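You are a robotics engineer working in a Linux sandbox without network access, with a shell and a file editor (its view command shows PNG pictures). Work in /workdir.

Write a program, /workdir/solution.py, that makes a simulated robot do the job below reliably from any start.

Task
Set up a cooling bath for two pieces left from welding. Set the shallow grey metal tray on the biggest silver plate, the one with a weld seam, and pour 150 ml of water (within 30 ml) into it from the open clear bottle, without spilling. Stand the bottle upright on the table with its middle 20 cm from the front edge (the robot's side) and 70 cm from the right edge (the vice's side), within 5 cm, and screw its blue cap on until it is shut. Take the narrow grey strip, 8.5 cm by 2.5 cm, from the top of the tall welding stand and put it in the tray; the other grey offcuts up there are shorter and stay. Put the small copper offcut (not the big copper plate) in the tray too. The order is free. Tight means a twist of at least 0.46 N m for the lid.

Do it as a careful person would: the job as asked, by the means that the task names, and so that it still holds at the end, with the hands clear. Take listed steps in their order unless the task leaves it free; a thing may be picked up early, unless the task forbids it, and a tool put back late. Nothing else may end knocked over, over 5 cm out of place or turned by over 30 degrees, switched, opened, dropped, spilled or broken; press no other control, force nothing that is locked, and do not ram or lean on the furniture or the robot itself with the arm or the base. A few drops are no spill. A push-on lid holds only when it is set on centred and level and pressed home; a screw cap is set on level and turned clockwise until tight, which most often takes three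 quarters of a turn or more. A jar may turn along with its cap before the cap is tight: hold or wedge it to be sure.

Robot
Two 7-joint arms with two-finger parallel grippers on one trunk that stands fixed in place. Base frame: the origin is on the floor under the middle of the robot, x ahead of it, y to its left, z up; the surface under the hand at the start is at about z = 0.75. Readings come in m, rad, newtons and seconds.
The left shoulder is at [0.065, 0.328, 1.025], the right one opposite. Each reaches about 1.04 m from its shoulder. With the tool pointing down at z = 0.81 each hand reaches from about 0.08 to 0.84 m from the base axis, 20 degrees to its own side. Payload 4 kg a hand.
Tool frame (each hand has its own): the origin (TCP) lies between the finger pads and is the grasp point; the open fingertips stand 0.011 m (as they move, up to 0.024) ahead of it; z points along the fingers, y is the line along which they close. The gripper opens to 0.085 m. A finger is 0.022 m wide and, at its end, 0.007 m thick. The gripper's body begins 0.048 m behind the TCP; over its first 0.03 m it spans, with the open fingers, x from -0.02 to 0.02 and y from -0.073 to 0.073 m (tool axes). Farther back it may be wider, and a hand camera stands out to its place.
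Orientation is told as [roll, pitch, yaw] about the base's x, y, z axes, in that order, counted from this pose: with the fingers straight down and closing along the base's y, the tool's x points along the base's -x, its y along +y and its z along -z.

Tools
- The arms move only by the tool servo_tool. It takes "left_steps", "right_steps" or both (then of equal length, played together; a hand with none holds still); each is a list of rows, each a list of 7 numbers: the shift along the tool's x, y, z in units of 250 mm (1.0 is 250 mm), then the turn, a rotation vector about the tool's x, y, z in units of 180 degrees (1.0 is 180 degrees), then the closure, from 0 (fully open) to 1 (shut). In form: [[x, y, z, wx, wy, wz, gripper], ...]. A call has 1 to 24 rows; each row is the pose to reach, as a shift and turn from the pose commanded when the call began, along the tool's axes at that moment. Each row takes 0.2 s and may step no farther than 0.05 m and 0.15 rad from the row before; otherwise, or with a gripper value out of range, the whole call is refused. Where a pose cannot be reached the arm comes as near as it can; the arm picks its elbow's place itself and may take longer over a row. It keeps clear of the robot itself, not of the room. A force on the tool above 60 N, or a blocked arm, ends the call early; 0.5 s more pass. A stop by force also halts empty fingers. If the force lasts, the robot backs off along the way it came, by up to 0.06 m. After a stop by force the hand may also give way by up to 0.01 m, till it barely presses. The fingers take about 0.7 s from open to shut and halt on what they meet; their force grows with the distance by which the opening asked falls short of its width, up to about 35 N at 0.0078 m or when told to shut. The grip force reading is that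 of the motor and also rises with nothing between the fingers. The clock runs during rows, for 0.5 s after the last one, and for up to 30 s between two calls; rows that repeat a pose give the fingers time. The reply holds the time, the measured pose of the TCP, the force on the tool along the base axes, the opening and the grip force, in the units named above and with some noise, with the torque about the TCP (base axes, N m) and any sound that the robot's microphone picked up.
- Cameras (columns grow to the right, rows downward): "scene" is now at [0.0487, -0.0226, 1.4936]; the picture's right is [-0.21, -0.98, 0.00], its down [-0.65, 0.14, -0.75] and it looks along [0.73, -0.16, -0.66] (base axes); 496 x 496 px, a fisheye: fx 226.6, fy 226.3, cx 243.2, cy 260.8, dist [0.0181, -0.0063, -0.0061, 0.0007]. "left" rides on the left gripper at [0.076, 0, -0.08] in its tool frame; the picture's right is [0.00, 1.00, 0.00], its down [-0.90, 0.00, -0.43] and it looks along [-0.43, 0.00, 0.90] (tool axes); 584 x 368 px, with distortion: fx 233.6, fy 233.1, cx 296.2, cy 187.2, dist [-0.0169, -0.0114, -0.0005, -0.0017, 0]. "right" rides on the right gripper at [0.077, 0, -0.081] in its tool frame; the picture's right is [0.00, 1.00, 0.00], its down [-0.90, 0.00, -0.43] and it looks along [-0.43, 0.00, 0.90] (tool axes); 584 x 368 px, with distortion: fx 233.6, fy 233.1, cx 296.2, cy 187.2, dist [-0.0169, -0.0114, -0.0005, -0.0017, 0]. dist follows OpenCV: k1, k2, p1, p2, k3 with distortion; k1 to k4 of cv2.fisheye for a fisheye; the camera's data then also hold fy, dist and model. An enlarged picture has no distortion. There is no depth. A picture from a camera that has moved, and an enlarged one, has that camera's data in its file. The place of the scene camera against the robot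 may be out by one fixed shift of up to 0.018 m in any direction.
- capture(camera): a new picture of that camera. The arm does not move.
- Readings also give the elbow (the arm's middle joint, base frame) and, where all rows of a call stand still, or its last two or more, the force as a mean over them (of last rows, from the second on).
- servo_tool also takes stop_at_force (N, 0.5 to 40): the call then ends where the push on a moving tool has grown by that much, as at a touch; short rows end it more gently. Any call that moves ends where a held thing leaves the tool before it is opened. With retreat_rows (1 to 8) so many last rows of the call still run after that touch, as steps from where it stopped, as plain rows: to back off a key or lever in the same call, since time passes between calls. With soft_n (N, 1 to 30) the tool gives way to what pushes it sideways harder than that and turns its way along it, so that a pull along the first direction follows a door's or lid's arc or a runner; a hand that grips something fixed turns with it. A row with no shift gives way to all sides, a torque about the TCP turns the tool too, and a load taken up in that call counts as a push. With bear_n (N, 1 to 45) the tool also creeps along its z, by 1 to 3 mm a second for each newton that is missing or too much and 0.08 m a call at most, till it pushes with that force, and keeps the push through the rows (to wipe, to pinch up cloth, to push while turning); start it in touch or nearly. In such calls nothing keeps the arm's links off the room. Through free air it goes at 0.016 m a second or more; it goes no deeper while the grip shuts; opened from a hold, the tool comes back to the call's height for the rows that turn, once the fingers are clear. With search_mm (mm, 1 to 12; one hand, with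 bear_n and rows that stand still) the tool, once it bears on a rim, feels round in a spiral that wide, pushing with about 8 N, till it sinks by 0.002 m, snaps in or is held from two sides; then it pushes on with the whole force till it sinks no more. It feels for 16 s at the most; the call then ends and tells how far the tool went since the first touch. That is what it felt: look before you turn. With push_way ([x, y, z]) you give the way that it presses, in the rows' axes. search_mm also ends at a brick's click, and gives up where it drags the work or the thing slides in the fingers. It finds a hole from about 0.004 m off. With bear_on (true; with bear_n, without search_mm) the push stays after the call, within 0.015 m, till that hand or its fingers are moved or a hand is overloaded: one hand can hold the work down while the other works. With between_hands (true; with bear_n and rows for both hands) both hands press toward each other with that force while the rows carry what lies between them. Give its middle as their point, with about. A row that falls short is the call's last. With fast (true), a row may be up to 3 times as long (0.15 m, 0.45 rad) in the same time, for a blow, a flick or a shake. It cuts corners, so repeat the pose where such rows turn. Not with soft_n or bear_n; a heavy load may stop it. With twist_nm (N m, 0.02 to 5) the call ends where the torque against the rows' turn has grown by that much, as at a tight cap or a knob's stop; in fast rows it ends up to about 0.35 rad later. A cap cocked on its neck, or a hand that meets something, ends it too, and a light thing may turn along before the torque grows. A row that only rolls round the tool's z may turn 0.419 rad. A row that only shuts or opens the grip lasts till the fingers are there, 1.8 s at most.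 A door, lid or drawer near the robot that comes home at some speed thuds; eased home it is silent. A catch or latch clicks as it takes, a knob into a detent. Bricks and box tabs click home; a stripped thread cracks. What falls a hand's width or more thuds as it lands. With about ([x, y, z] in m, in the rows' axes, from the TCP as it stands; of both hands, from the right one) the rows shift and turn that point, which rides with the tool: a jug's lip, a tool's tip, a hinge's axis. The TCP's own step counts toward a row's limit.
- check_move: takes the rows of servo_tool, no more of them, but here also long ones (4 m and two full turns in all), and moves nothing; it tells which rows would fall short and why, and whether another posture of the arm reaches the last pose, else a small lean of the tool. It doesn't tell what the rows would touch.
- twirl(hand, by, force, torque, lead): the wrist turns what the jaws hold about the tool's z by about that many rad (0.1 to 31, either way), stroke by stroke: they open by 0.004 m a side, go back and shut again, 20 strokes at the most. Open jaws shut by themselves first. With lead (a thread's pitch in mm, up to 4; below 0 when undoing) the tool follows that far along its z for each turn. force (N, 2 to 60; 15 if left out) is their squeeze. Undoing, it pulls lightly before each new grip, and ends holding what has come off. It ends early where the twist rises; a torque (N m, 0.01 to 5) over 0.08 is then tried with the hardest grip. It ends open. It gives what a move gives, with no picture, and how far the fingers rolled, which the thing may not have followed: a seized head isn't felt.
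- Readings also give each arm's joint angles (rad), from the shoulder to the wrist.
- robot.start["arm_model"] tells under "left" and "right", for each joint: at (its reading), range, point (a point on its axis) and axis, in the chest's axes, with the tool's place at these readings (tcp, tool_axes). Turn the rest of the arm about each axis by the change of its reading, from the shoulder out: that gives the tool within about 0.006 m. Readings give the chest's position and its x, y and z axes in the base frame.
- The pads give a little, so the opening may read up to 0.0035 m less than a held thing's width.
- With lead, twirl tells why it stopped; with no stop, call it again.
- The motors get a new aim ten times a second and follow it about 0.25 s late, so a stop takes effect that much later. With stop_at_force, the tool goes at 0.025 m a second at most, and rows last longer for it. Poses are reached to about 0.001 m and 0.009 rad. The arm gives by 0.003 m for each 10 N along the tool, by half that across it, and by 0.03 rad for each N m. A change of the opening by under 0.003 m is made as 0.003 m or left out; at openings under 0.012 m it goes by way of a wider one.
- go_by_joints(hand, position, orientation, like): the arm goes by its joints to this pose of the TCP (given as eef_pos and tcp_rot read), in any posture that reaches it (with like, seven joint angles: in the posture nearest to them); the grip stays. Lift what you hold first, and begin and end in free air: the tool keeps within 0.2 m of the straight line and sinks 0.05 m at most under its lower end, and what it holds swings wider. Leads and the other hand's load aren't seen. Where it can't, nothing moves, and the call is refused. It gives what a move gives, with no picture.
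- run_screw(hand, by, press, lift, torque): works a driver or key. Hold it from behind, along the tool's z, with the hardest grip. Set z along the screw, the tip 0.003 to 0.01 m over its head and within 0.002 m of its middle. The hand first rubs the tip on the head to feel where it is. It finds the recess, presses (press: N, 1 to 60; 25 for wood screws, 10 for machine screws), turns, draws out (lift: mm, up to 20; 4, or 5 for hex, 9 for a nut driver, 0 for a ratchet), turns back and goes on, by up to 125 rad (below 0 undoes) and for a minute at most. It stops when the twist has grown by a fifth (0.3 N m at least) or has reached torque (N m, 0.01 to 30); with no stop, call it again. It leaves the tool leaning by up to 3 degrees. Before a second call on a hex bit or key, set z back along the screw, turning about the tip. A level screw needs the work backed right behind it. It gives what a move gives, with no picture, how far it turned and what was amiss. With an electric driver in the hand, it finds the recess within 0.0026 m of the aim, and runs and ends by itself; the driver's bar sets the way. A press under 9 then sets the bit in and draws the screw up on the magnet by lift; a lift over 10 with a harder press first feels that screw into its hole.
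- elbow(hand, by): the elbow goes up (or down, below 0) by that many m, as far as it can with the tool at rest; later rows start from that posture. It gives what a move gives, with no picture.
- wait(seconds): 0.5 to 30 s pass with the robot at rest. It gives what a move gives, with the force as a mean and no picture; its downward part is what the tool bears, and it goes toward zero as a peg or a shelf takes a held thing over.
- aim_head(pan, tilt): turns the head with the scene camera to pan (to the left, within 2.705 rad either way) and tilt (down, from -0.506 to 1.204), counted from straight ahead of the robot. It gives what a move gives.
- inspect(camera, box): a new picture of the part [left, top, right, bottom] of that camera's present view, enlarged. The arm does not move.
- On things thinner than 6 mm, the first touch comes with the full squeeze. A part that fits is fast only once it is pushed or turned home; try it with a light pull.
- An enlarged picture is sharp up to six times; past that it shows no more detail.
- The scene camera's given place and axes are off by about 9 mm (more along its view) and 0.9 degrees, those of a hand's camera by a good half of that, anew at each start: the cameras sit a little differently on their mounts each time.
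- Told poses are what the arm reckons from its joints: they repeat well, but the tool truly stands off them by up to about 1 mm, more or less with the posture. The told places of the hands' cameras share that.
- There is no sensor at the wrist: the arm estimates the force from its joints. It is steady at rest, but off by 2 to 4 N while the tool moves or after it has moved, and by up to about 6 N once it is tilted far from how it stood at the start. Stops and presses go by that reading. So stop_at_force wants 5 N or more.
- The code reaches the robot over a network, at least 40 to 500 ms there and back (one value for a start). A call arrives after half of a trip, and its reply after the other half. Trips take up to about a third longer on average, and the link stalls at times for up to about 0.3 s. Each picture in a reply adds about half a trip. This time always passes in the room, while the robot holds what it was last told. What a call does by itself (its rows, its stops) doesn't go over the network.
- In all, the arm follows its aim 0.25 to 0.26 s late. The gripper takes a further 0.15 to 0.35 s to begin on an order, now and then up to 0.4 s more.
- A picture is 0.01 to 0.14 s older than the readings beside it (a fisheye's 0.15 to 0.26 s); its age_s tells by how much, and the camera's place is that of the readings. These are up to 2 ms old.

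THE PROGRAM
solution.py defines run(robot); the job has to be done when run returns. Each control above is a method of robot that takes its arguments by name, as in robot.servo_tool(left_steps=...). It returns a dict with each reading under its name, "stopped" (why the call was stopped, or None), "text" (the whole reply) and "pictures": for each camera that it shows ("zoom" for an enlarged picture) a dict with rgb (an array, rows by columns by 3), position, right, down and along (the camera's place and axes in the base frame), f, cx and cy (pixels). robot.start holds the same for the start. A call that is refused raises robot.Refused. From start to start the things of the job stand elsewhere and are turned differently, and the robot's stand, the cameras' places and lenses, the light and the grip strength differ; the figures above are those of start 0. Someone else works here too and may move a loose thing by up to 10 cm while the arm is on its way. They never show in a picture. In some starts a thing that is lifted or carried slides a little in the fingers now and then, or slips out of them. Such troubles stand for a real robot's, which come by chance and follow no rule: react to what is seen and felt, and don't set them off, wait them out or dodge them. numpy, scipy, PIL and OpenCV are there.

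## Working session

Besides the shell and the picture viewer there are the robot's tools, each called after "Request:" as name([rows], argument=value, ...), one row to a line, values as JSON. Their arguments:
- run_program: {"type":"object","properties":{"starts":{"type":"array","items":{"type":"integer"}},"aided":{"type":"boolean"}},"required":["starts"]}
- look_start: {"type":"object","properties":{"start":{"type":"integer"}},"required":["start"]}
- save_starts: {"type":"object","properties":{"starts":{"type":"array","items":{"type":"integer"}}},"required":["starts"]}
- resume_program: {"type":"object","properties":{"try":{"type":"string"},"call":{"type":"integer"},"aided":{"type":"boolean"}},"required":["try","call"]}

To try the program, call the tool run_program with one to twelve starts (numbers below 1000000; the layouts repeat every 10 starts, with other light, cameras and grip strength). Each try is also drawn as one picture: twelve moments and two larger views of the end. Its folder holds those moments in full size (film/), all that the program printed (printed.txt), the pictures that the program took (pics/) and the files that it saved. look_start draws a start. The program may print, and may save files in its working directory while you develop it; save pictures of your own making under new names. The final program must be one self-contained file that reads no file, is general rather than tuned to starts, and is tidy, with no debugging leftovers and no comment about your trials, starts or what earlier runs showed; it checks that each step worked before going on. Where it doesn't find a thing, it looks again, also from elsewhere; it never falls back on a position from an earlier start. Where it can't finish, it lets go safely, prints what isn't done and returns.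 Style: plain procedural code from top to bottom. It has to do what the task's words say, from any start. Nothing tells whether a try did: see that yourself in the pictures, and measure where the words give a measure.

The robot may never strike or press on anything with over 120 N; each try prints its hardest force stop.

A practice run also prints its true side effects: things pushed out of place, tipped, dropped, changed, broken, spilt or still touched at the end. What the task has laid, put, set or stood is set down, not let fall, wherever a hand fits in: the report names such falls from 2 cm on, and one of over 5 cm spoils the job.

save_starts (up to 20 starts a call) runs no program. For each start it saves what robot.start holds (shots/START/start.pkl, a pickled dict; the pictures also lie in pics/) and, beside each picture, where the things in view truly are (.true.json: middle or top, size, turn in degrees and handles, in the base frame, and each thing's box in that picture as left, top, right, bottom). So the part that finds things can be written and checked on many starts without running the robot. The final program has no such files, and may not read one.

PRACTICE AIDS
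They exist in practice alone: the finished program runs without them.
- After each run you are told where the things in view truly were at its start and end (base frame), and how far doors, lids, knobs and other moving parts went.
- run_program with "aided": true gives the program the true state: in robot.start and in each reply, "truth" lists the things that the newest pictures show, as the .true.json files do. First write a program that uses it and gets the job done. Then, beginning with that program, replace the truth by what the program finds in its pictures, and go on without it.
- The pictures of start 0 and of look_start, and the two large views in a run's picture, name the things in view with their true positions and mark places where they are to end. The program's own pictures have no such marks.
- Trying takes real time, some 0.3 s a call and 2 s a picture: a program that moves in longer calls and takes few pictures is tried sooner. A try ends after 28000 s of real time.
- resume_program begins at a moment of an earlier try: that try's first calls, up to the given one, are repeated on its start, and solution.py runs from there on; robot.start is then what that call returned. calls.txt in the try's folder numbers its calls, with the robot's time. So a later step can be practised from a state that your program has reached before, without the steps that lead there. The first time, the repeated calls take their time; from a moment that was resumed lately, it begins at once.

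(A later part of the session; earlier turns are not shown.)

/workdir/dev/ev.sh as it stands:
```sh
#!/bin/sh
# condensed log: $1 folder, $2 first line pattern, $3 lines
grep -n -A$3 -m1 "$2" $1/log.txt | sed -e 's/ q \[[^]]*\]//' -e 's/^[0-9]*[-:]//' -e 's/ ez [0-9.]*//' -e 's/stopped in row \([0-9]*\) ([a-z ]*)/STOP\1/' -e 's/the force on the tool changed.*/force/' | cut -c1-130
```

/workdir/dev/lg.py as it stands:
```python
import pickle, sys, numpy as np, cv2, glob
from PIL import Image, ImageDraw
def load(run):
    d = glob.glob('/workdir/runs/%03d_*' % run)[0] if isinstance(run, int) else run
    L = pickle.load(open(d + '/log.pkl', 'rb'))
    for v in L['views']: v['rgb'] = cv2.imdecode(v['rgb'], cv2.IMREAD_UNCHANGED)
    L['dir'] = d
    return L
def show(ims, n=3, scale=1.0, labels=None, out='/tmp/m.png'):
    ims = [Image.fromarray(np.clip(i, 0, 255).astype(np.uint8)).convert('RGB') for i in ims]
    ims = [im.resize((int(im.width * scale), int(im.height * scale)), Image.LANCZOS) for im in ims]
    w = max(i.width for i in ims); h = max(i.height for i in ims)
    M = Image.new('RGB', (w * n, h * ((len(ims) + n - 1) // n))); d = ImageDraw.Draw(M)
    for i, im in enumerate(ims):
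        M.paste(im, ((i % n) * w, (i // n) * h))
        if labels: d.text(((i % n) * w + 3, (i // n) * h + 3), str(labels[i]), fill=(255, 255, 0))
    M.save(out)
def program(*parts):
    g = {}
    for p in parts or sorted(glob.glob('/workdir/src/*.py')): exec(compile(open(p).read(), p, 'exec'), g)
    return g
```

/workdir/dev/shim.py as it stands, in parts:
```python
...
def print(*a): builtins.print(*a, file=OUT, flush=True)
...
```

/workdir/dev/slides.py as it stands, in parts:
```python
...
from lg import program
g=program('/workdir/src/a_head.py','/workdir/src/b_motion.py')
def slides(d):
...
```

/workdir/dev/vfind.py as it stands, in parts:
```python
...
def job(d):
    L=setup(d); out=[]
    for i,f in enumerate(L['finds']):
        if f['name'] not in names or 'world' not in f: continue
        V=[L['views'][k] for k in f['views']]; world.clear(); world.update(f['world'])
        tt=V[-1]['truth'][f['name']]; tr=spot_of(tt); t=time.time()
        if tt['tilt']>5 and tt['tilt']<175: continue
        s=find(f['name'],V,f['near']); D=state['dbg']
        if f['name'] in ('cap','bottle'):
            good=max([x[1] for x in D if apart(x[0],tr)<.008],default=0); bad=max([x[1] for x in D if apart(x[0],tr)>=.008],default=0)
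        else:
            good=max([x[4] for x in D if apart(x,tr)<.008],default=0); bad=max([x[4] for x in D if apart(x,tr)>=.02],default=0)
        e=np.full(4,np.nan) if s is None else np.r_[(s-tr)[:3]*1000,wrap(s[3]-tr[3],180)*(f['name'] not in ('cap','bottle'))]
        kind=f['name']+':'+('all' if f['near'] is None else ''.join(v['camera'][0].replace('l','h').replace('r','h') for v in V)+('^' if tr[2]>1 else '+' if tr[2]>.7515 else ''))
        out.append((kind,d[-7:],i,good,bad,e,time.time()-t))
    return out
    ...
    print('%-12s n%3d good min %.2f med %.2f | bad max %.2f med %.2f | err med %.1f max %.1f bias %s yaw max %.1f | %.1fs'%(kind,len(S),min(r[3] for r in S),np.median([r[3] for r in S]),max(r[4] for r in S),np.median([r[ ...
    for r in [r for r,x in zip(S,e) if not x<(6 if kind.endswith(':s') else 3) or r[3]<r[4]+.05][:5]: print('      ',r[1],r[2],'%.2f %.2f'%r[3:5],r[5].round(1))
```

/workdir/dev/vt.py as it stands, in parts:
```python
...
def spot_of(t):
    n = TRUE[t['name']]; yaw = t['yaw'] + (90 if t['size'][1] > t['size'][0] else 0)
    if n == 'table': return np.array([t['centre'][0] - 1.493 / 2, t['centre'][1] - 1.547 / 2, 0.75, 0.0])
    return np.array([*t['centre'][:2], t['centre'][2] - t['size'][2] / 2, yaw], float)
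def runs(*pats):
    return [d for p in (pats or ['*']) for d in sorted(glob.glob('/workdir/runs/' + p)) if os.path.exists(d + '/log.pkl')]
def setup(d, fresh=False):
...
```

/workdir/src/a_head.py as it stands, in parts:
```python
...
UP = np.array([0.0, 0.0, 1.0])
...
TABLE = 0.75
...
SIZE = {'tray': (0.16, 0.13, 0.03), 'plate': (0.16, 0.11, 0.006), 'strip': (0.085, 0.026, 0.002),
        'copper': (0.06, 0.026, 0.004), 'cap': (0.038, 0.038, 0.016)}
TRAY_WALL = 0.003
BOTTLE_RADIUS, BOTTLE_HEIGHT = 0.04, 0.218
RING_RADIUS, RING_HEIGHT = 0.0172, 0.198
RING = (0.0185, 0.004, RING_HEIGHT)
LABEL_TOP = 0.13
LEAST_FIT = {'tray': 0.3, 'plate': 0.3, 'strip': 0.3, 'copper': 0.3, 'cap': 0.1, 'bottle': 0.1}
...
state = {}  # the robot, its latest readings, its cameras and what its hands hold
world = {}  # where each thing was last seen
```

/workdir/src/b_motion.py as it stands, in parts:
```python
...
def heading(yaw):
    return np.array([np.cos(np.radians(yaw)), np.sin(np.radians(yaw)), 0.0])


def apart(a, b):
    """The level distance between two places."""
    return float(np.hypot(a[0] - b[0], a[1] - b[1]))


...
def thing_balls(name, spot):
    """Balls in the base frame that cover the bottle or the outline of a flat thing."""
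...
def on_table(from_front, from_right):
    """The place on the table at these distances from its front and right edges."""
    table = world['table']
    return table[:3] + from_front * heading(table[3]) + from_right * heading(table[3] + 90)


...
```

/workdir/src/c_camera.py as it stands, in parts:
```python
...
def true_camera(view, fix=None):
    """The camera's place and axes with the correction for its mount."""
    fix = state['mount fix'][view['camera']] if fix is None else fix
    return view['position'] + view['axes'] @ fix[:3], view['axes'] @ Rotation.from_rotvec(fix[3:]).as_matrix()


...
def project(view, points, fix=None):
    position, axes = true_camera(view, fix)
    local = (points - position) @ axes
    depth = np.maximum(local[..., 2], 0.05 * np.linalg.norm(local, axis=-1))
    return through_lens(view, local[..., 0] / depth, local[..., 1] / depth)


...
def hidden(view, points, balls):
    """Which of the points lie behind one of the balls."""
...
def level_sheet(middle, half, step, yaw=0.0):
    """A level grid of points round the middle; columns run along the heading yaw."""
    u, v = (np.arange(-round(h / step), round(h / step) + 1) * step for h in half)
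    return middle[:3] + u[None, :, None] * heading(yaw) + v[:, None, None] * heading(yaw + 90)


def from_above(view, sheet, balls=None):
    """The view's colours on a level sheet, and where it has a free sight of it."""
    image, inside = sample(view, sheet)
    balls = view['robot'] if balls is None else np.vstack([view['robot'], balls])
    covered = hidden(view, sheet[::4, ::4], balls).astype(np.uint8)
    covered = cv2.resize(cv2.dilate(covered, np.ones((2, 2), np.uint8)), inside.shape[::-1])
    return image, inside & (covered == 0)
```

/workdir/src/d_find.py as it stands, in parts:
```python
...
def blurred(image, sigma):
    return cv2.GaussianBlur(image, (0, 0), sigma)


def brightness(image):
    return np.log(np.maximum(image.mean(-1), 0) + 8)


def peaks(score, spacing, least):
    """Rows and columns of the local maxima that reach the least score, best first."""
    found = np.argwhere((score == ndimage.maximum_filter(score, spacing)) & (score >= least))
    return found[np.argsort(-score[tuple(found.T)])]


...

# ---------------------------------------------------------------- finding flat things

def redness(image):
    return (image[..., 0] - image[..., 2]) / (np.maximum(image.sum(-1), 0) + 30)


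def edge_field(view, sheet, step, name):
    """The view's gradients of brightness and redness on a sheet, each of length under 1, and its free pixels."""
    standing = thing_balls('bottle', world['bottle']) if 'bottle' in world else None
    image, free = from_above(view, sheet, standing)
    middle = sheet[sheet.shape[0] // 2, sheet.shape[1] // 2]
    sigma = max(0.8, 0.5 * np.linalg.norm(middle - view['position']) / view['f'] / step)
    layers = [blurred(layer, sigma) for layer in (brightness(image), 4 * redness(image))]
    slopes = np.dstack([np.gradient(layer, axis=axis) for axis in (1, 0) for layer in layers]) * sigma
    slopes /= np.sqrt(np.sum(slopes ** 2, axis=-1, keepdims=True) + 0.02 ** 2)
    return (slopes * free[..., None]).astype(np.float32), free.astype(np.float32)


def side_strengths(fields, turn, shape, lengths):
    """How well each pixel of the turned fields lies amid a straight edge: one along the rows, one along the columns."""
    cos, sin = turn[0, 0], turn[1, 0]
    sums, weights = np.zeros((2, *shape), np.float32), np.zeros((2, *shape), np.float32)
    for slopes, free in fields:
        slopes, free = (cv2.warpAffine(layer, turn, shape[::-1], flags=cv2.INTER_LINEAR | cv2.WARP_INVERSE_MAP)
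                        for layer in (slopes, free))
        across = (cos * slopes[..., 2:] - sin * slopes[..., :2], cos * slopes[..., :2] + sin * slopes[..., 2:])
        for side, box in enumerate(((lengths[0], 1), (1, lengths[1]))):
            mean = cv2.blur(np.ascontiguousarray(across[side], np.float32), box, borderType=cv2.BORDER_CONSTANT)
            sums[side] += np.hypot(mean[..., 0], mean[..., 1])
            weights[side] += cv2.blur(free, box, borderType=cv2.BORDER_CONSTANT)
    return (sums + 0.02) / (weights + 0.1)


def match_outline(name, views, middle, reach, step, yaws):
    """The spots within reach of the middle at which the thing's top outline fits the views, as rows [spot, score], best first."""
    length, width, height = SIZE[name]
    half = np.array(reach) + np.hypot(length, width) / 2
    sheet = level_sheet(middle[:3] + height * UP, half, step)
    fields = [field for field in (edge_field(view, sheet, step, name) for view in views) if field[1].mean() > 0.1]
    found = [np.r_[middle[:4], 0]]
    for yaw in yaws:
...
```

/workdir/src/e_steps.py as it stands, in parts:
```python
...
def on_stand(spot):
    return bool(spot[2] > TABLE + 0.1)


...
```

View /tmp/m.png

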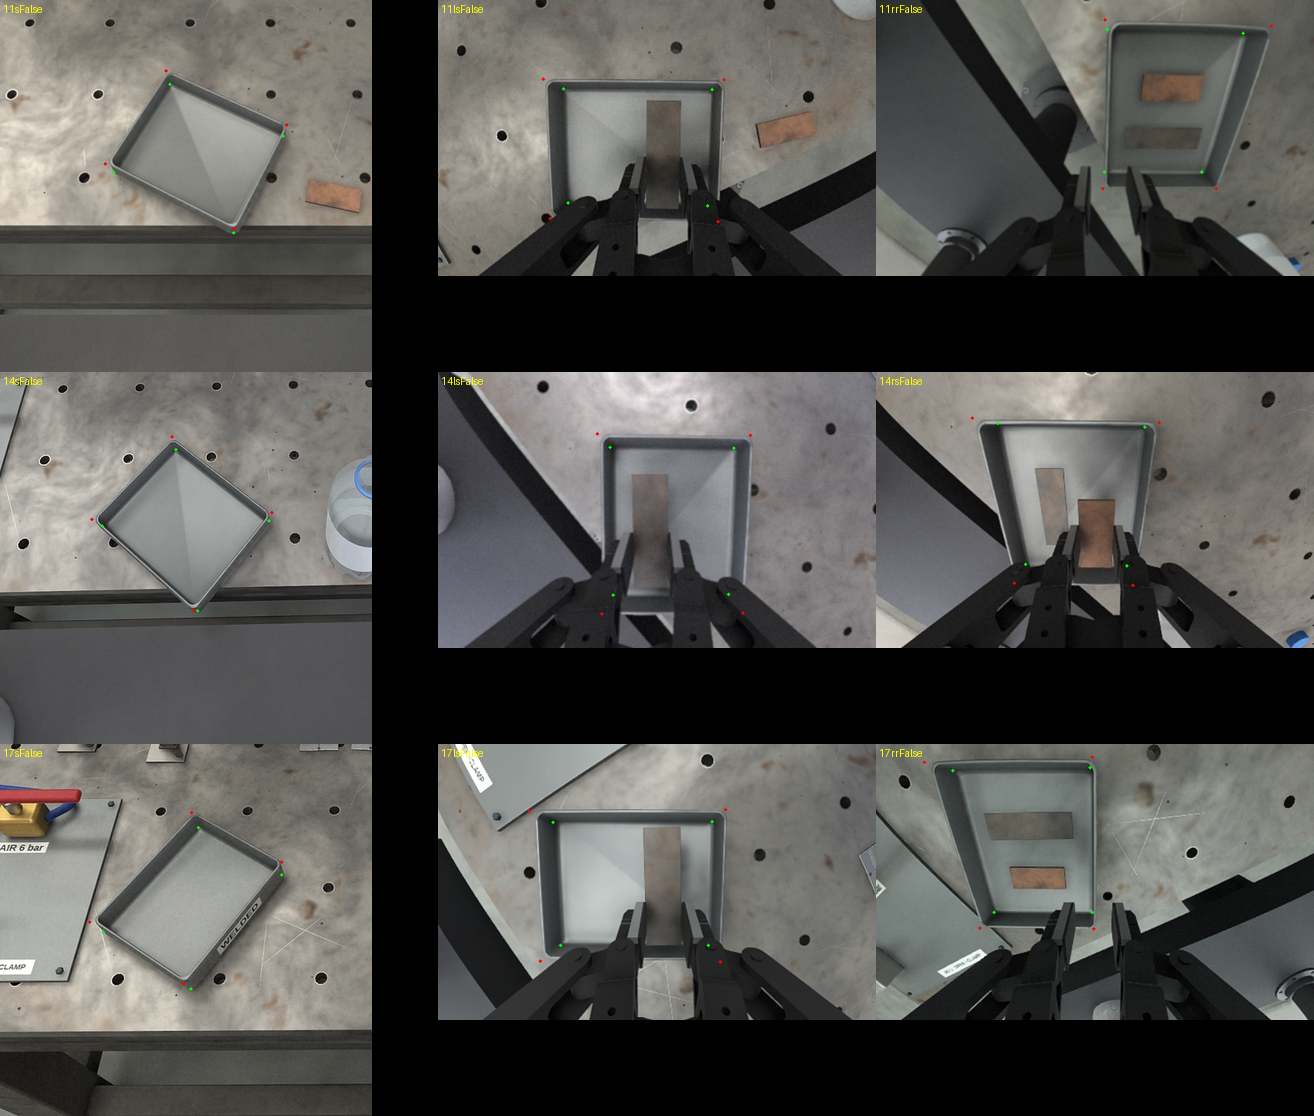

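```bash
cd /workdir; export OMP_NUM_THREADS=1; cat > /tmp/t2.py <<'E'
import sys; sys.path.insert(0,'/workdir/dev')
from vt import *
np.set_printoptions(linewidth=220,suppress=True,precision=2)
rows=[];ims=[]
for d in runs('010*','009*'):
    L=setup(d); done=set()
    for i,f in enumerate(L['finds']):
        if f['name']!='tray' or f['near'] is None: continue
        for k in f['views']:
            v=L['views'][k]; t=v['truth']['tray']
            if t['tilt']>1: continue
            tr=spot_of(t)
            for wall in (0,90,180,270):
                half=(.08,.065)[wall%180//90]; other=.145-half
                mid=tr[:3]+.03*UP+half*heading(tr[3]+wall)
                sh=level_sheet(mid,(.02,other-.015),.00025,tr[3]+wall)
                im,free=from_above(v,sh)
                if free.mean()<.9: continue
                p=brightness(im).mean(0)
                pos=true_camera(v)[0]; r=mid-pos; slope=(r@heading(tr[3]+wall))/-r[2]
                s=ndimage.gaussian_filter1d(p,2); ridge=np.minimum(s-np.roll(s,9),s-np.roll(s,-9)); j=np.argmax(ridge[50:100])+50
                rows.append((v['camera']=='scene',slope,(j-80)*.25,ridge[j],wall%180)); ims.append((v['camera']=='scene',slope,p-p[j]))
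R=np.array(rows,float)
for sc in (0,1):
    S=R[R[:,0]==sc]; ok=S[:,3]>.03; print(sc,len(S),ok.mean(),np.percentile(S[:,3],[5,25,50,75]))
    S=S[ok]; A=np.c_[S[:,1],S[:,4]==0,S[:,4]==90]; x=np.linalg.lstsq(A,S[:,2],rcond=None)[0]; print(x,np.std(S[:,2]-A@x))
out=[]
for sc in (0,1):
    P=np.array([p for s,sl,p in sorted(ims,key=lambda x:x[1]) if s==sc]); out.append(cv2.resize(np.clip(160+P*200,0,255),(483,500),interpolation=cv2.INTER_NEAREST))
show(out,2)
E
python /tmp/t2.py
```

```text
0 152 0.875 [0.   0.1  0.22 0.33]
[-1.34 -1.21 -1.02] 1.6512029581625798
1 165 0.8181818181818182 [-0.01  0.08  0.17  0.27]
[-2.31 -1.27 -0.09] 1.627486000475201
```

View /tmp/m.png

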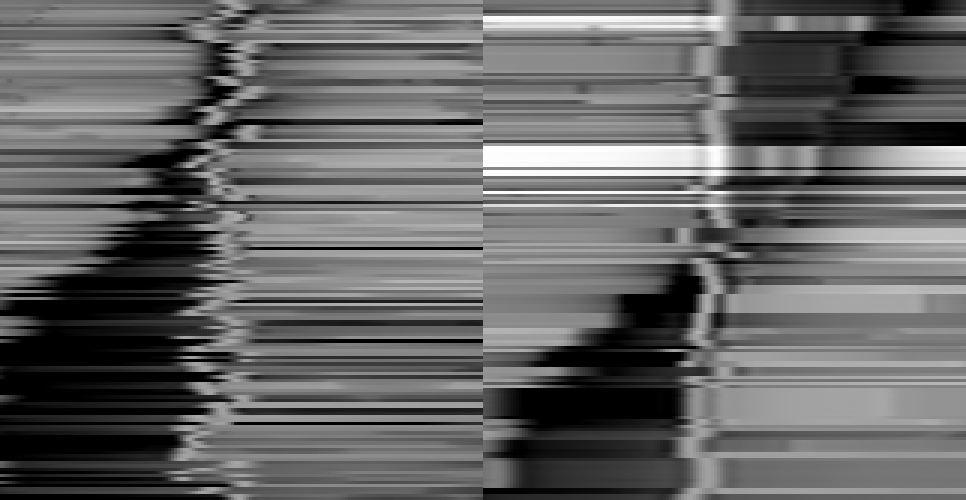

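```bash
cd /workdir; export OMP_NUM_THREADS=1; cat > /tmp/t3.py <<'E'
import sys; sys.path.insert(0,'/workdir/dev')
from vt import *
ims=[];lab=[]
for d in runs('010_start11','010_start14'):
    L=setup(d); seen=set()
    for i,f in enumerate(L['finds']):
        V=[L['views'][k] for k in f['views']]
        kind=f['name']+''.join(v['camera'][0] for v in V)
        if kind in seen or kind not in ('bottlell','ringrr','held capr','held bottlel'): continue
        seen.add(kind)
        for v in V: ims.append(v['rgb']); lab.append(d[-2:]+kind)
show(ims,4,.6,lab)
E
python /tmp/t3.py
```

```text
(no output)
```

View /tmp/m.png

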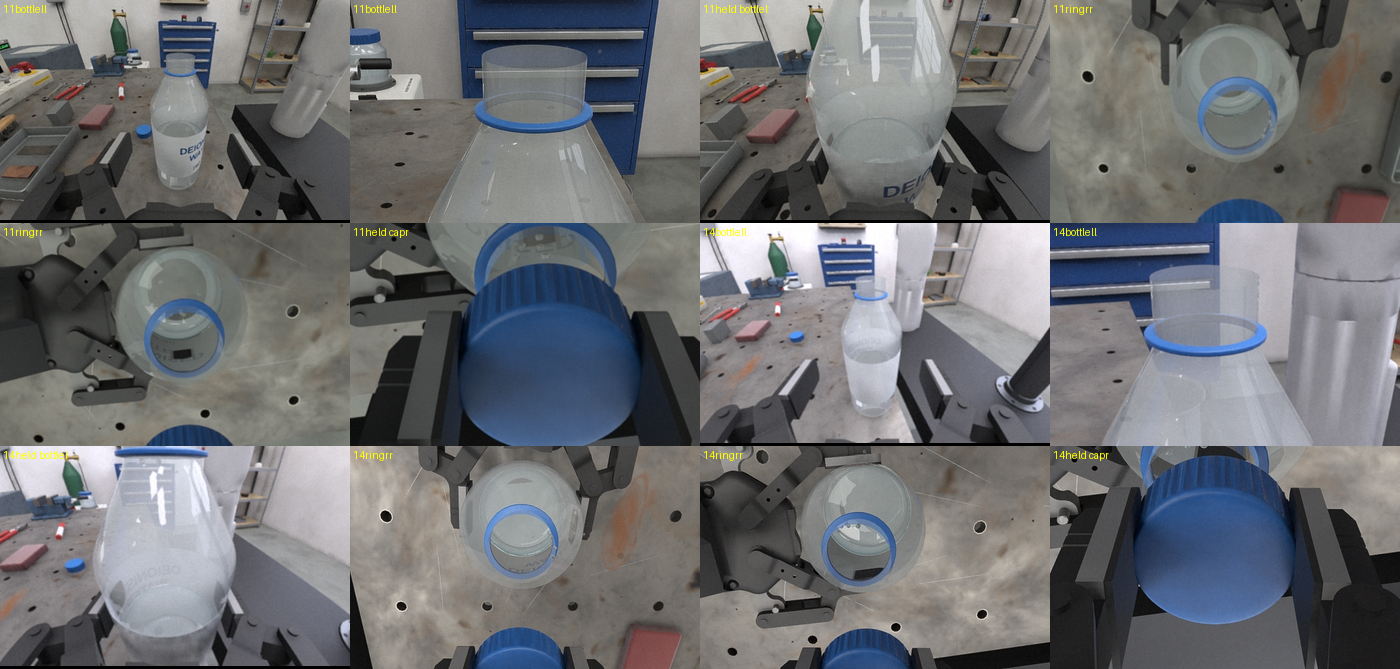

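```bash
cd /workdir; sh dev/ev.sh runs/010_start11 ">> pour" 46; python - <<'E'
import sys; sys.path.insert(0,'/workdir/dev')
E
tail -n 3 runs/010_start11/calls.txt | cut -c1-300; grep -n "wait" runs/010_start11/calls.txt | head -5 | cut -c1-400
```

```text
>> pour []
   truth 196.7 bottle [0.39, -0.207, 0.888] -127.0 0
111 196.7 servo l 7 [0.3902, -0.2053, 0.8737] [-94.9  81. ] w 0.0792 Fz -5.5  
   truth 202.3 bottle [0.549, -0.263, 0.886] -112.0 1
113 202.3 servo l 18 [0.5487, -0.2611, 0.8722] [-80.2  81.2] w 0.0792 Fz -3.1  
   truth 203.7 bottle [0.55, -0.264, 0.891] -112.0 0
115 203.7 servo l 1 [0.5501, -0.2623, 0.8769] [-80.1  80.8] w 0.0792 Fz -4.2  
116 206.5 wait r 0 [0.3802, -0.4994, 1.1004] [0.1 0.2] w 0.0199 Fz -1.8  
   truth 210.1 bottle [0.555, -0.264, 0.897] -110.0 20
119 210.1 servo l 11 [0.5505, -0.263, 0.8842] [-79.6  81.1] w 0.0792 Fz -2.8  
120 212.8 wait r 0 [0.3802, -0.4994, 1.1004] [0.1 0.2] w 0.0199 Fz -1.8  
   truth 217.7 bottle [0.546, -0.265, 0.897] -111.0 19
122 217.7 servo l 19 [0.55, -0.2626, 0.884] [-80.1  80.9] w 0.0792 Fz -2.8  
123 220.4 wait r 0 [0.3802, -0.4994, 1.1004] [0.1 0.2] w 0.0199 Fz -1.8  
   truth 223.7 bottle [0.55, -0.264, 0.89] -112.0 0
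125 223.7 servo l 11 [0.5501, -0.2626, 0.8761] [-80.  81.] w 0.0792 Fz -3.5  
   truth 228.7 bottle [0.561, -0.263, 0.875] -100.0 55
126 228.7 servo l 21 [0.55, -0.2631, 0.8667] [-80.3  81.4] w 0.0792 Fz -4.2  
   truth 234.2 bottle [0.564, -0.262, 0.865] -93.0 69
127 234.2 servo l 24 [0.5505, -0.2627, 0.8597] [-80.1  81.3] w 0.0792 Fz -5.0  
   truth 239.7 bottle [0.564, -0.262, 0.862] -84.0 83
128 239.7 servo l 24 [0.5504, -0.2628, 0.8603] [-77.5  78.6] w 0.0792 Fz -3.1  
   truth 241.9 bottle [0.565, -0.262, 0.861] -82.0 87
129 241.9 servo l 7 [0.5506, -0.2629, 0.8601] [-77.5  78.5] w 0.0792 Fz -4.3  
130 249.6 wait r 0 [0.3802, -0.4994, 1.1004] [0.1 0.2] w 0.0199 Fz -1.8  
   truth 255.6 bottle [0.555, -0.263, 0.897] -111.0 18
132 255.6 servo l 24 [0.5501, -0.2622, 0.8838] [-79.8  80.9] w 0.0792 Fz -1.8  
   truth 257.8 bottle [0.55, -0.264, 0.891] -112.0 0
133 257.8 servo l 7 [0.5497, -0.2622, 0.8769] [-79.9  81. ] w 0.0792 Fz -2.2  
135 260.8 wait r 0 [0.3802, -0.4994, 1.1004] [0.1 0.2] w 0.0199 Fz -1.9  
   truth 264.4 bottle [0.555, -0.264, 0.897] -110.0 20
138 264.4 servo l 11 [0.55, -0.2627, 0.8838] [-80.2  81.1] w 0.0792 Fz -2.2  
139 267.1 wait r 0 [0.3802, -0.4994, 1.1004] [0.1 0.2] w 0.0199 Fz -1.8  
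   truth 272.0 bottle [0.545, -0.266, 0.897] -110.0 20
141 272.0 servo l 19 [0.5496, -0.263, 0.8841] [-80.   81.1] w 0.0792 Fz -3.7  
142 274.8 wait r 0 [0.3802, -0.4994, 1.1004] [0.1 0.2] w 0.0199 Fz -1.7  
   truth 278.1 bottle [0.551, -0.265, 0.89] -112.0 0
144 278.1 servo l 11 [0.5503, -0.2629, 0.876] [-80.   80.7] w 0.0792 Fz -1.8  
   truth 283.0 bottle [0.561, -0.262, 0.875] -100.0 56
145 283.0 servo l 21 [0.5498, -0.2622, 0.8667] [-80.1  81.1] w 0.0792 Fz -3.0  
   truth 288.5 bottle [0.564, -0.262, 0.865] -93.0 69
146 288.5 servo l 24 [0.551, -0.2629, 0.8596] [-80.1  81. ] w 0.0792 Fz -2.7  
   truth 294.0 bottle [0.564, -0.262, 0.861] -84.0 83
147 294.0 servo l 24 [0.5506, -0.2627, 0.8595] [-79.9  80.8] w 0.0792 Fz -2.2  
   truth 297.4 bottle [0.564, -0.262, 0.86] -80.0 90
148 297.4 servo l 13 [0.55, -0.2628, 0.8599] [ 143.5 -142.5] w 0.0792 Fz -2.3  
149 305.1 wait r 0 [0.3801, -0.4994, 1.1004] [0.1 0.2] w 0.0199 Fz -1.9  
192 420.9 s servo_tool
193 424.1 s servo_tool
194 426.7 s servo_tool
116:116 206.5 s wait
120:120 212.8 s wait
123:123 220.4 s wait
130:130 249.6 s wait
135:135 260.8 s wait
```

```bash
cd /workdir; export OMP_NUM_THREADS=1; cat > /tmp/t4.py <<'E'
import sys; sys.path.insert(0,'/workdir/dev')
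from vt import *
ims=[];lab=[]
for d in runs('010_start11','010_start14','010_start16'):
    L=setup(d); seen=set()
    F=[f for f in L['finds'] if f['name']=='level']
    for f,k in ((F[0],1),(F[0],2),(F[2],1),(F[2],2)):
        ims.append(L['views'][f['views'][k]]['rgb']); lab.append('%s %.3f'%(d[-2:],f['grip']))
show(ims,4,.66,lab)
E
python /tmp/t4.py
```

```text
(no output)
```

View /tmp/m.png

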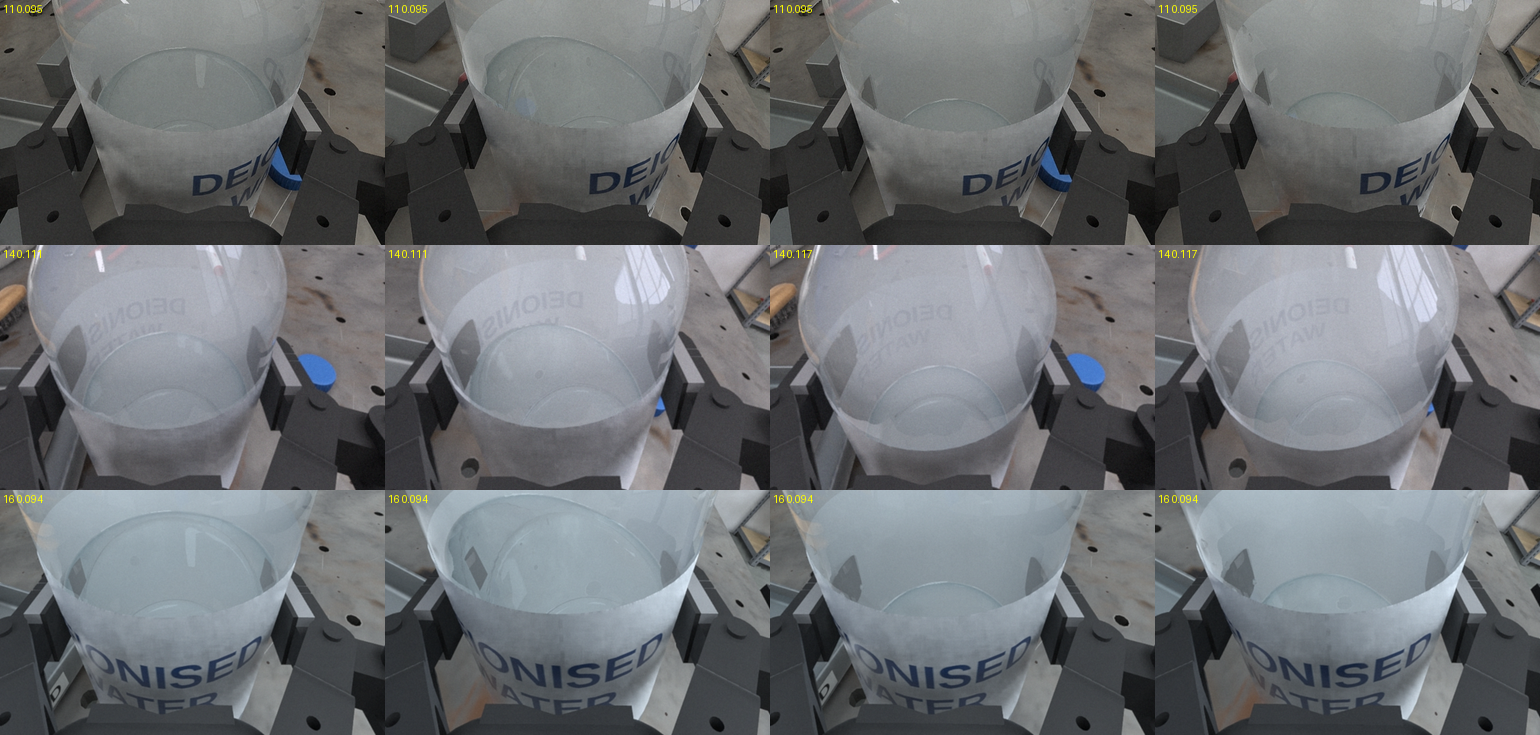

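```bash
cd /workdir; export OMP_NUM_THREADS=1; python - <<'E'
s=open('src/d_find.py').read()
head=s[:s.index('# ---------------------------------------------------------------- finding flat things')]
new='''# ---------------------------------------------------------------- finding flat things

def redness(image):
    return (image[..., 0] - image[..., 2]) / (np.maximum(image.sum(-1), 0) + 30)


def slopes_on(view, sheet, step):
    """The view's gradients of brightness and redness on a sheet, together under 1 in length, and its free pixels."""
    standing = thing_balls('bottle', world['bottle']) if 'bottle' in world else None
    image, free = from_above(view, sheet, standing)
    middle = sheet[sheet.shape[0] // 2, sheet.shape[1] // 2]
    sigma = max(0.8, 0.5 * np.linalg.norm(middle - view['position']) / view['f'] / step)
    layers = [blurred(layer, sigma) for layer in (brightness(image), 4 * redness(image))]
    slopes = np.dstack([np.gradient(layer, axis=axis) for axis in (1, 0) for layer in layers]) * sigma
    return slopes / np.sqrt(np.sum(slopes ** 2, axis=-1, keepdims=True) + 0.02 ** 2), free


def edge_field(name, view, sheet, step):
    """Two gradients along x, the same two along y, and where they count.

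    A tray's wall shows as a dark band between its rim and its foot. Its field holds the gradient
    of that band, paired with the direction away from the camera, which tells the gradient's sign.
    """
    if name == 'tray':
        away = sheet - true_camera(view)[0]
        away = away[..., :2] / -away[..., 2:]
        face = sheet - np.dstack([away * 0.0012 / (np.linalg.norm(away, axis=-1, keepdims=True) + 0.01), 0 * away[..., 0]])
        (rim, free), (foot, _) = (slopes_on(view, face - drop * UP, step) for drop in (0.001, SIZE['tray'][2] - 0.002))
        slopes = (rim - foot) / 2
        slopes[..., 1::2] = away
    else:
        slopes, free = slopes_on(view, sheet, step)
    return np.dstack([slopes * free[..., None], free]).astype(np.float32)


def side_strengths(name, fields, turn, shape, lengths):
    """How well each pixel of the turned fields lies amid a straight edge: one along the rows, one along the columns."""
    cos, sin = np.float32(turn[:, 0])
    sums, weights = np.zeros((2, 2, *shape), np.float32)
    for field in fields:
        field = cv2.warpAffine(field, turn, shape[::-1], flags=cv2.INTER_LINEAR | cv2.WARP_INVERSE_MAP)
        by_x, by_y, free = field[..., :2], field[..., 2:4], field[..., 4]
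        for side, (across, box) in enumerate(((cos * by_y - sin * by_x, (lengths[0], 1)), (cos * by_x + sin * by_y, (1, lengths[1])))):
            if name == 'tray':
                facing = np.clip(across[..., 1] / 0.2, -1, 1)
                sums[side] += np.maximum(cv2.blur(across[..., 0] * facing, box), 0)
                weights[side] += cv2.blur(np.abs(facing), box)
            else:
                mean = cv2.blur(across, box)
                sums[side] += np.hypot(mean[..., 0], mean[..., 1])
                weights[side] += cv2.blur(free, box)
    return (sums + 0.03) / (weights + 0.1)


def match_outline(name, views, middle, reach, step, yaws):
    """The spots within reach of the middle at which the thing's outline fits the views, as rows [spot, score], best first."""
    length, width = np.array(SIZE[name][:2]) - 0.0024 * (name == 'tray')
    sheet = level_sheet(middle[:3] + SIZE[name][2] * UP, np.array(reach) + np.hypot(length, width) / 2, step)
    fields = [field for field in (edge_field(name, view, sheet, step) for view in views) if field[..., 4].mean() > 0.1]
    found = [np.r_[middle[:4], 0]]
    for yaw in yaws:
        axes = np.array([heading(yaw)[:2], heading(yaw + 90)[:2]])
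        size = 2 * np.ceil((np.abs(axes) @ reach + np.array([length, width]) / 2) / step + 1).astype(int) + 1
        turn = np.c_[axes.T, (np.array(sheet.shape[1::-1]) - 1) / 2 - axes.T @ (size - 1) / 2]
        lengths = [int(0.45 * side / step) * 2 + 1 for side in (length, width)]
        score = np.ones(size[::-1], np.float32)
        for strength, shift in zip(side_strengths(name, fields, turn, tuple(size[::-1]), lengths),
                                   ([0, width / 2 / step], [length / 2 / step, 0])):
            for sign in (-1, 1):
                score *= cv2.warpAffine(strength, np.c_[np.eye(2), sign * np.array(shift)], tuple(size))
        for row, column in peaks(score, 9, 0.2 ** 4)[:12]:
            offset = (np.array([column, row]) - (size - 1) / 2) * step @ axes
            if np.all(np.abs(offset) <= reach):
                found.append(np.r_[middle[:2] + offset, middle[2], yaw, score[row, column] ** 0.25])
    return np.array(sorted(found, key=lambda row: -row[4]))


def lies_over(place, name, margin=0.0):
    """Whether the place is over a flat thing, at least the margin inside its outline."""
    offset, (length, width, _) = place[:3] - world[name][:3], SIZE[name]
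    return bool(abs(offset @ heading(world[name][3])) < length / 2 - margin
                and abs(offset @ heading(world[name][3] + 90)) < width / 2 - margin)


def level_under(name, place):
    """The height of what a thing at this place lies on."""
    level = TABLE
    for below, rise in (('plate', SIZE['plate'][2]), ('tray', TRAY_WALL)):
        if below in world and name not in (below, 'plate') and lies_over(place, below):
            level = max(level, world[below][2] + rise)
    return level


def tint(name, views, spot):
    """How much redder a thing's middle is than each view as a whole."""
    sheet = level_sheet(spot[:3] + SIZE[name][2] * UP, np.array(SIZE[name][:2]) * 0.35, 0.002, spot[3])
    seen = [(from_above(view, sheet), view['rgb'][::8, ::8].astype(float)) for view in views]
    return np.median(np.concatenate([redness(image[free]) - np.median(redness(whole)) for (image, free), whole in seen] + [[0]]))


def find_flat(name, views, middle, reach):
    """The spot of the tray, the plate or a piece within reach of the middle, or None."""
    step, turn = (0.003, 3) if name in ('tray', 'plate') else (0.0015, 4)
    rows = match_outline(name, views, middle, reach, step, np.arange(0, 180, turn))
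    options = []
    while len(rows) and len(options) < 4:
        spot = rows[0, :4]
        rows = rows[[apart(row, spot) > 0.015 for row in rows]]
        spot[2] = middle[2] if on_stand(middle) else level_under(name, spot)
        options.append(match_outline(name, views, spot, (0.005, 0.005), step / 3, spot[3] + np.linspace(-turn, turn, 9))[0])
    state['dbg'] = [np.r_[o, tint(name, views, o)] for o in options]
    best = max(options, key=lambda option: option[4])
    return best[:4] if best[4] > LEAST_FIT[name] else None


# ---------------------------------------------------------------- finding round blue things

def silhouette(view, name, middle, axes):
    """Points on the outline that the cap or the ring has in the view, and the outward directions there in the picture."""
    angles = np.radians(np.arange(0, 360, 4))
    circle = SIZE[name][0] / 2 * np.c_[np.cos(angles), np.sin(angles), 0 * angles]
    points = middle + np.vstack([circle + side * UP * SIZE[name][2] for side in (-0.5, 0.5)]) @ axes.T
    pixels = project(view, points)
    outward = circle[::2, :2] @ np.linalg.inv(np.linalg.cholesky(np.cov(pixels.T)))
    outward /= np.linalg.norm(outward, axis=1, keepdims=True)
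    return points[np.argmax(outward @ pixels.T, axis=1)], outward


def fit_round(name, views, middle, reach, axes=np.eye(3), held=False):
    """Shifts the cap or the ring along the axes until its outline fits the views. Returns its middle and how well it fits."""
    for step in (0.0015, 0.0003):
        ranges = [np.arange(-round(r / step), round(r / step) + 1) * step for r in reach]
        shifts = np.stack(np.meshgrid(*ranges), -1).reshape(-1, 3) @ axes.T
        total, count = np.zeros(len(shifts)), 15
        for view in views:
            points, outward = silhouette(view, name, middle, axes)
            pixels = project(view, points)
            keep = np.all((pixels > 0) & (pixels < view['rgb'].shape[1::-1]), axis=1)
            keep &= held | ~hidden(view, points, view['robot'])
            if keep.sum() < 12:
                continue
            scale = view['f'] / np.linalg.norm(middle - view['position'])
            gap = max(1.0, 0.8 * step * scale)
            blue = blurred(-redness(view['rgb'].astype(np.float32)), 0.6 * gap)
            pixels = project(view, points[keep] + shifts[:, None])
            inner, outer, hole = (ndimage.map_coordinates(blue, (pixels + out * outward[keep]).T[::-1], order=1, mode='nearest')
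                                  for out in (-gap, gap, -gap - 0.007 * scale))
            contrast = inner - (np.maximum(outer, hole) if name == 'ring' else outer)
            total += np.tanh(contrast / (0.05 if name == 'ring' else 0.15)).sum(0)
            count += keep.sum()
        middle, reach = middle + shifts[np.argmax(total)], np.minimum(reach, 1.2 * step)
    return middle, total.max() / count


def find_round(name, views, middle, reach):
    """The spot of the cap, or that of the bottle by the blue ring round its neck, or None."""
    part, rise = ('cap', SIZE['cap'][2] / 2) if name == 'cap' else ('ring', RING_HEIGHT)
    sheet = level_sheet(middle[:3] + rise * UP, np.array(reach) + 0.03, 0.002)
    distance = np.linalg.norm(level_sheet(np.zeros(3), (0.036, 0.036), 0.002), axis=-1)
    blue, plain = (distance < 0.014, np.abs(distance - 0.032) < 0.003) if name == 'cap' else (
        np.abs(distance - 0.017) < 0.0015, (distance < 0.01) | (np.abs(distance - 0.025) < 0.002))
    kernel = (blue / blue.sum() - plain / plain.sum()).astype(np.float32)
    total, weight = np.zeros(sheet.shape[:2]), 0.2
    for view in views:
        image, free = from_above(view, sheet)
        rays = view['position'] - sheet
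        free = (cv2.blur(free.astype(np.float32), (19, 19)) > 0.6) & (rays[..., 2] > 0.35 * np.linalg.norm(rays, axis=-1))
        total, weight = total + cv2.filter2D(-redness(image), -1, kernel) * free, weight + free
    found = []
    for row, column in peaks(total / weight, 15, 0.02)[:4]:
        place = sheet[row, column]
        if name == 'cap':
            place = np.r_[place[:2], level_under(name, place) + rise]
        found.append(fit_round(part, views, place, (0.0075, 0.0075, 0)))
    state['dbg'] = found
    place, fit = max(found, key=lambda option: option[1], default=(None, 0))
    return np.r_[place - rise * UP, 0.0] if fit > LEAST_FIT[name] else None


def find(name, views, near=None):
    """A thing's spot on the near half of the table, or within a hand's width of the spot near. None if it is not seen."""
    middle, reach = (np.r_[on_table(0.27, 0.8), 0], (0.27, 0.52)) if near is None else (near, (0.125, 0.125))
    return (find_round if name in ('cap', 'bottle') else find_flat)(name, views, middle, reach)
'''
open('src/d_find.py','w').write(head+new)
s=open('src/a_head.py').read()
s=s.replace("'cap': (0.038, 0.038, 0.016)}","'cap': (0.038, 0.038, 0.016), 'ring': (0.037, 0.037, 0.004)}").replace("RING_RADIUS, RING_HEIGHT = 0.0172, 0.198\nRING = (0.0185, 0.004, RING_HEIGHT)\n","RING_HEIGHT = 0.198\n")
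open('src/a_head.py','w').write(s)
s=open('dev/vfind.py').read()
s=s.replace("        e=np.full","        ex=[x[5] for x in D if len(x)==6 and apart(x,tr)<.008][:1]+[x[5] for x in D if len(x)==6 and x[4]==bad][:1]\n        e=np.full").replace("time.time()-t))","time.time()-t,ex))")
s=s.replace("r[5].round(1))","r[5].round(1),np.round(r[7],2))")
s+="""    T=np.array([r[7] for r in S if len(r[7])==2])
    if len(T) and kind[:3] in ('cop','str','pla'): print('       tint good',np.percentile(T[:,0],[0,50,100]),'bad',np.percentile(T[:,1],[0,50,100]))
"""
open('dev/vfind.py','w').write(s)
E
time python dev/vfind.py tray,bottle,cap '009*' '010*'
```

```text
bottle:all   n 13 good min 0.08 med 0.20 | bad max 0.15 med 0.04 | err med 1.3 max 2.9 bias [ 0.8 -1. ] yaw max 0.0 | 1.0s
       _start2 0 0.08 0.04 [nan nan nan nan] []
       start14 0 0.18 0.15 [ 0.1 -0.8  0.  -0. ] []
bottle:hh    n 11 good min 0.00 med 0.00 | bad max 0.13 med 0.07 | err med 22.1 max 22.1 bias [-11.9  18.6] yaw max 0.0 | 0.1s
       _start0 24 0.00 0.06 [nan nan nan nan] []
       _start3 24 0.00 0.05 [nan nan nan nan] []
       start10 20 0.00 0.13 [-11.9  18.6   0.    0. ] []
       start11 24 0.00 0.08 [nan nan nan nan] []
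       start12 49 0.00 0.05 [nan nan nan nan] []
bottle:s     n113 good min 0.00 med 0.70 | bad max 0.08 med 0.05 | err med 2.3 max 3.9 bias [ 2.  -0.8] yaw max 0.0 | 0.1s
       start15 15 0.00 0.01 [nan nan nan nan] []
       start15 21 0.00 0.00 [nan nan nan nan] []
       start15 23 0.00 0.07 [nan nan nan nan] []
       start16 18 0.00 0.00 [nan nan nan nan] []
       start16 21 0.00 0.00 [nan nan nan nan] []
cap:all      n 13 good min 0.65 med 0.74 | bad max 0.18 med 0.15 | err med 1.4 max 2.2 bias [-0.1 -0.6] yaw max 0.0 | 1.0s
cap:hh       n 10 good min 0.48 med 0.53 | bad max 0.07 med 0.05 | err med 1.5 max 3.6 bias [-1.5 -0.3] yaw max 0.0 | 0.1s
       start17 40 0.54 0.06 [ 0.1 -3.   0.  -0. ] []
       start19 43 0.57 0.03 [-3.4 -1.2  0.  -0. ] []
cap:s        n  8 good min 0.55 med 0.63 | bad max 0.06 med 0.06 | err med 1.5 max 2.2 bias [-0.3 -1.2] yaw max 0.0 | 0.1s
tray:all     n 13 good min 0.73 med 0.79 | bad max 0.32 med 0.21 | err med 1.2 max 3.3 bias [-0.1 -0.1] yaw max 0.8 | 9.6s
       _start0 1 0.80 0.24 [-2.4  2.4  0.   0.8] [-0.02 -0.  ]
tray:hh      n 13 good min 0.30 med 0.54 | bad max 0.41 med 0.37 | err med 3.0 max 5.4 bias [-0.1 -2.3] yaw max 2.5 | 0.7s
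       _start0 20 0.64 0.33 [-3.6  0.4  0.  -1. ] [-0.02  0.01]
       _start3 20 0.51 0.32 [-0.6 -5.3  0.   0. ] [-0.01 -0.01]
       start12 40 0.57 0.40 [ 0.  -3.   0.  -0.5] [-0.02 -0.02]
       start12 45 0.54 0.37 [ 0.  -3.   0.  -0.5] [-0.02 -0.02]
       start15 20 0.58 0.38 [-4.  -1.3  0.   0.2] [-0.   -0.01]
tray:hh+     n 11 good min 0.40 med 0.55 | bad max 0.40 med 0.34 | err med 3.9 max 5.7 bias [-1. -3.] yaw max 1.2 | 0.7s
       _start3 22 0.56 0.33 [-4.3 -3.6  0.  -0.5] [-0.02  0.01]
       start12 47 0.61 0.40 [-0.5 -3.   0.   0. ] [-0.02 -0.02]
       start15 22 0.57 0.37 [-2.  -4.4  0.   0. ] [-0.01 -0.01]
       start16 31 0.49 0.31 [ 2.4 -3.7  0.  -1.2] [-0.02 -0.  ]
       start17 25 0.58 0.37 [-1.  -4.3  0.  -1.2] [-0.01 -0.01]
tray:hs      n 22 good min 0.00 med 0.68 | bad max 0.37 med 0.27 | err med 2.2 max 12.0 bias [-1.3 -0.9] yaw max 1.8 | 0.7s
       _start0 10 0.72 0.31 [-3.1 -0.5  0.  -0.8] [-0.02 -0.  ]
       _start0 16 0.74 0.24 [-3.1  1.8  0.   0. ] [-0.02 -0.  ]
       _start3 16 0.50 0.27 [-2.7 -1.8  0.   0.8] [-0. -0.]
       start12 36 0.59 0.32 [ 0.1 -5.   0.  -0.5] [-0.01 -0.01]
       start15 10 0.57 0.25 [-2.3 -4.5  0.   1. ] [-0.01 -0.01]
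tray:s       n 42 good min 0.00 med 0.65 | bad max 0.45 med 0.27 | err med 4.7 max 106.2 bias [-0.9 -4.4] yaw max 89.2 | 0.4s
       _start0 13 0.00 0.44 [-15.1 -21.2   0.  -89.2] [-0.02]
       _start2 7 0.74 0.25 [-0.9 -7.9  0.   0.2] [-0.02 -0.02]
       start11 13 0.44 0.42 [-3.4 -5.1  0.  -0.2] [-0.   -0.01]
       start12 7 0.72 0.25 [-0.9 -7.9  0.   0.2] [-0.02 -0.02]
       start12 10 0.70 0.23 [-0.9 -7.9  0.   0.2] [-0.02  0.  ]
real	1m53.328s
user	3m28.558s
sys	0m5.505s
```

```bash
cd /workdir; export OMP_NUM_THREADS=1; cat > /tmp/t5.py <<'E'
import sys; sys.path.insert(0,'/workdir/dev')
from vt import *
ims=[];lab=[]
for d,i in (('010_start12',7),('010_start12',40),('009_start0',13),('010_start15',22)):
    L=setup('/workdir/runs/'+d); f=L['finds'][i]; V=[L['views'][k] for k in f['views']]; world.clear(); world.update(f['world'])
    s=find('tray',V,f['near']); v=V[-1] if len(V)==1 else V[0]; tr=spot_of(v['truth']['tray'])
    im=cv2.resize(v['rgb'],None,fx=3,fy=3,interpolation=cv2.INTER_CUBIC)
    for sp,col in ((tr,(255,0,0)),(s,(0,255,0))):
      for dz,ins in ((.03,.0012),(.003,.003)):
        c=np.array([sp[:3]+dz*UP+a*(.08-ins)*heading(sp[3])+b*(.065-ins)*heading(sp[3]+90) for a,b in ((1,1),(1,-1),(-1,-1),(-1,1),(1,1))])
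        for k in range(4):
            for p in project(v,np.linspace(c[k],c[k+1],9)): cv2.circle(im,tuple(int(x*3+1) for x in p),2,col,-1)
    c=(project(v,tr[:3]+.015*UP)*3).astype(int); c=np.clip(c,[360,330],np.array(im.shape[1::-1])-[360,330])
    ims.append(im[c[1]-330:c[1]+330,c[0]-360:c[0]+360]); lab.append(d[-2:]); print(tr,s,v['position'])
show(ims,2,.9,lab)
E
python /tmp/t5.py
```

```text
[0.373 0.271 0.75  2.   ] [0.37207698 0.26308006 0.75       2.25      ] [ 0.0348 -0.      1.4713]
[0.373 0.271 0.75  2.   ] [0.373 0.268 0.75  1.5  ] [0.4332 0.2084 0.9402]
[ 3.74e-01  1.50e-02  7.50e-01 -1.53e+02] [ 3.58897030e-01 -6.19322115e-03  7.50000000e-01  1.17750000e+02] [ 3.4700e-02 -1.0000e-04  1.4712e+00]
[ 0.652 -0.192  0.756 84.   ] [ 0.65003995 -0.19640595  0.756      84.        ] [ 0.5828 -0.2446  0.9459]
```

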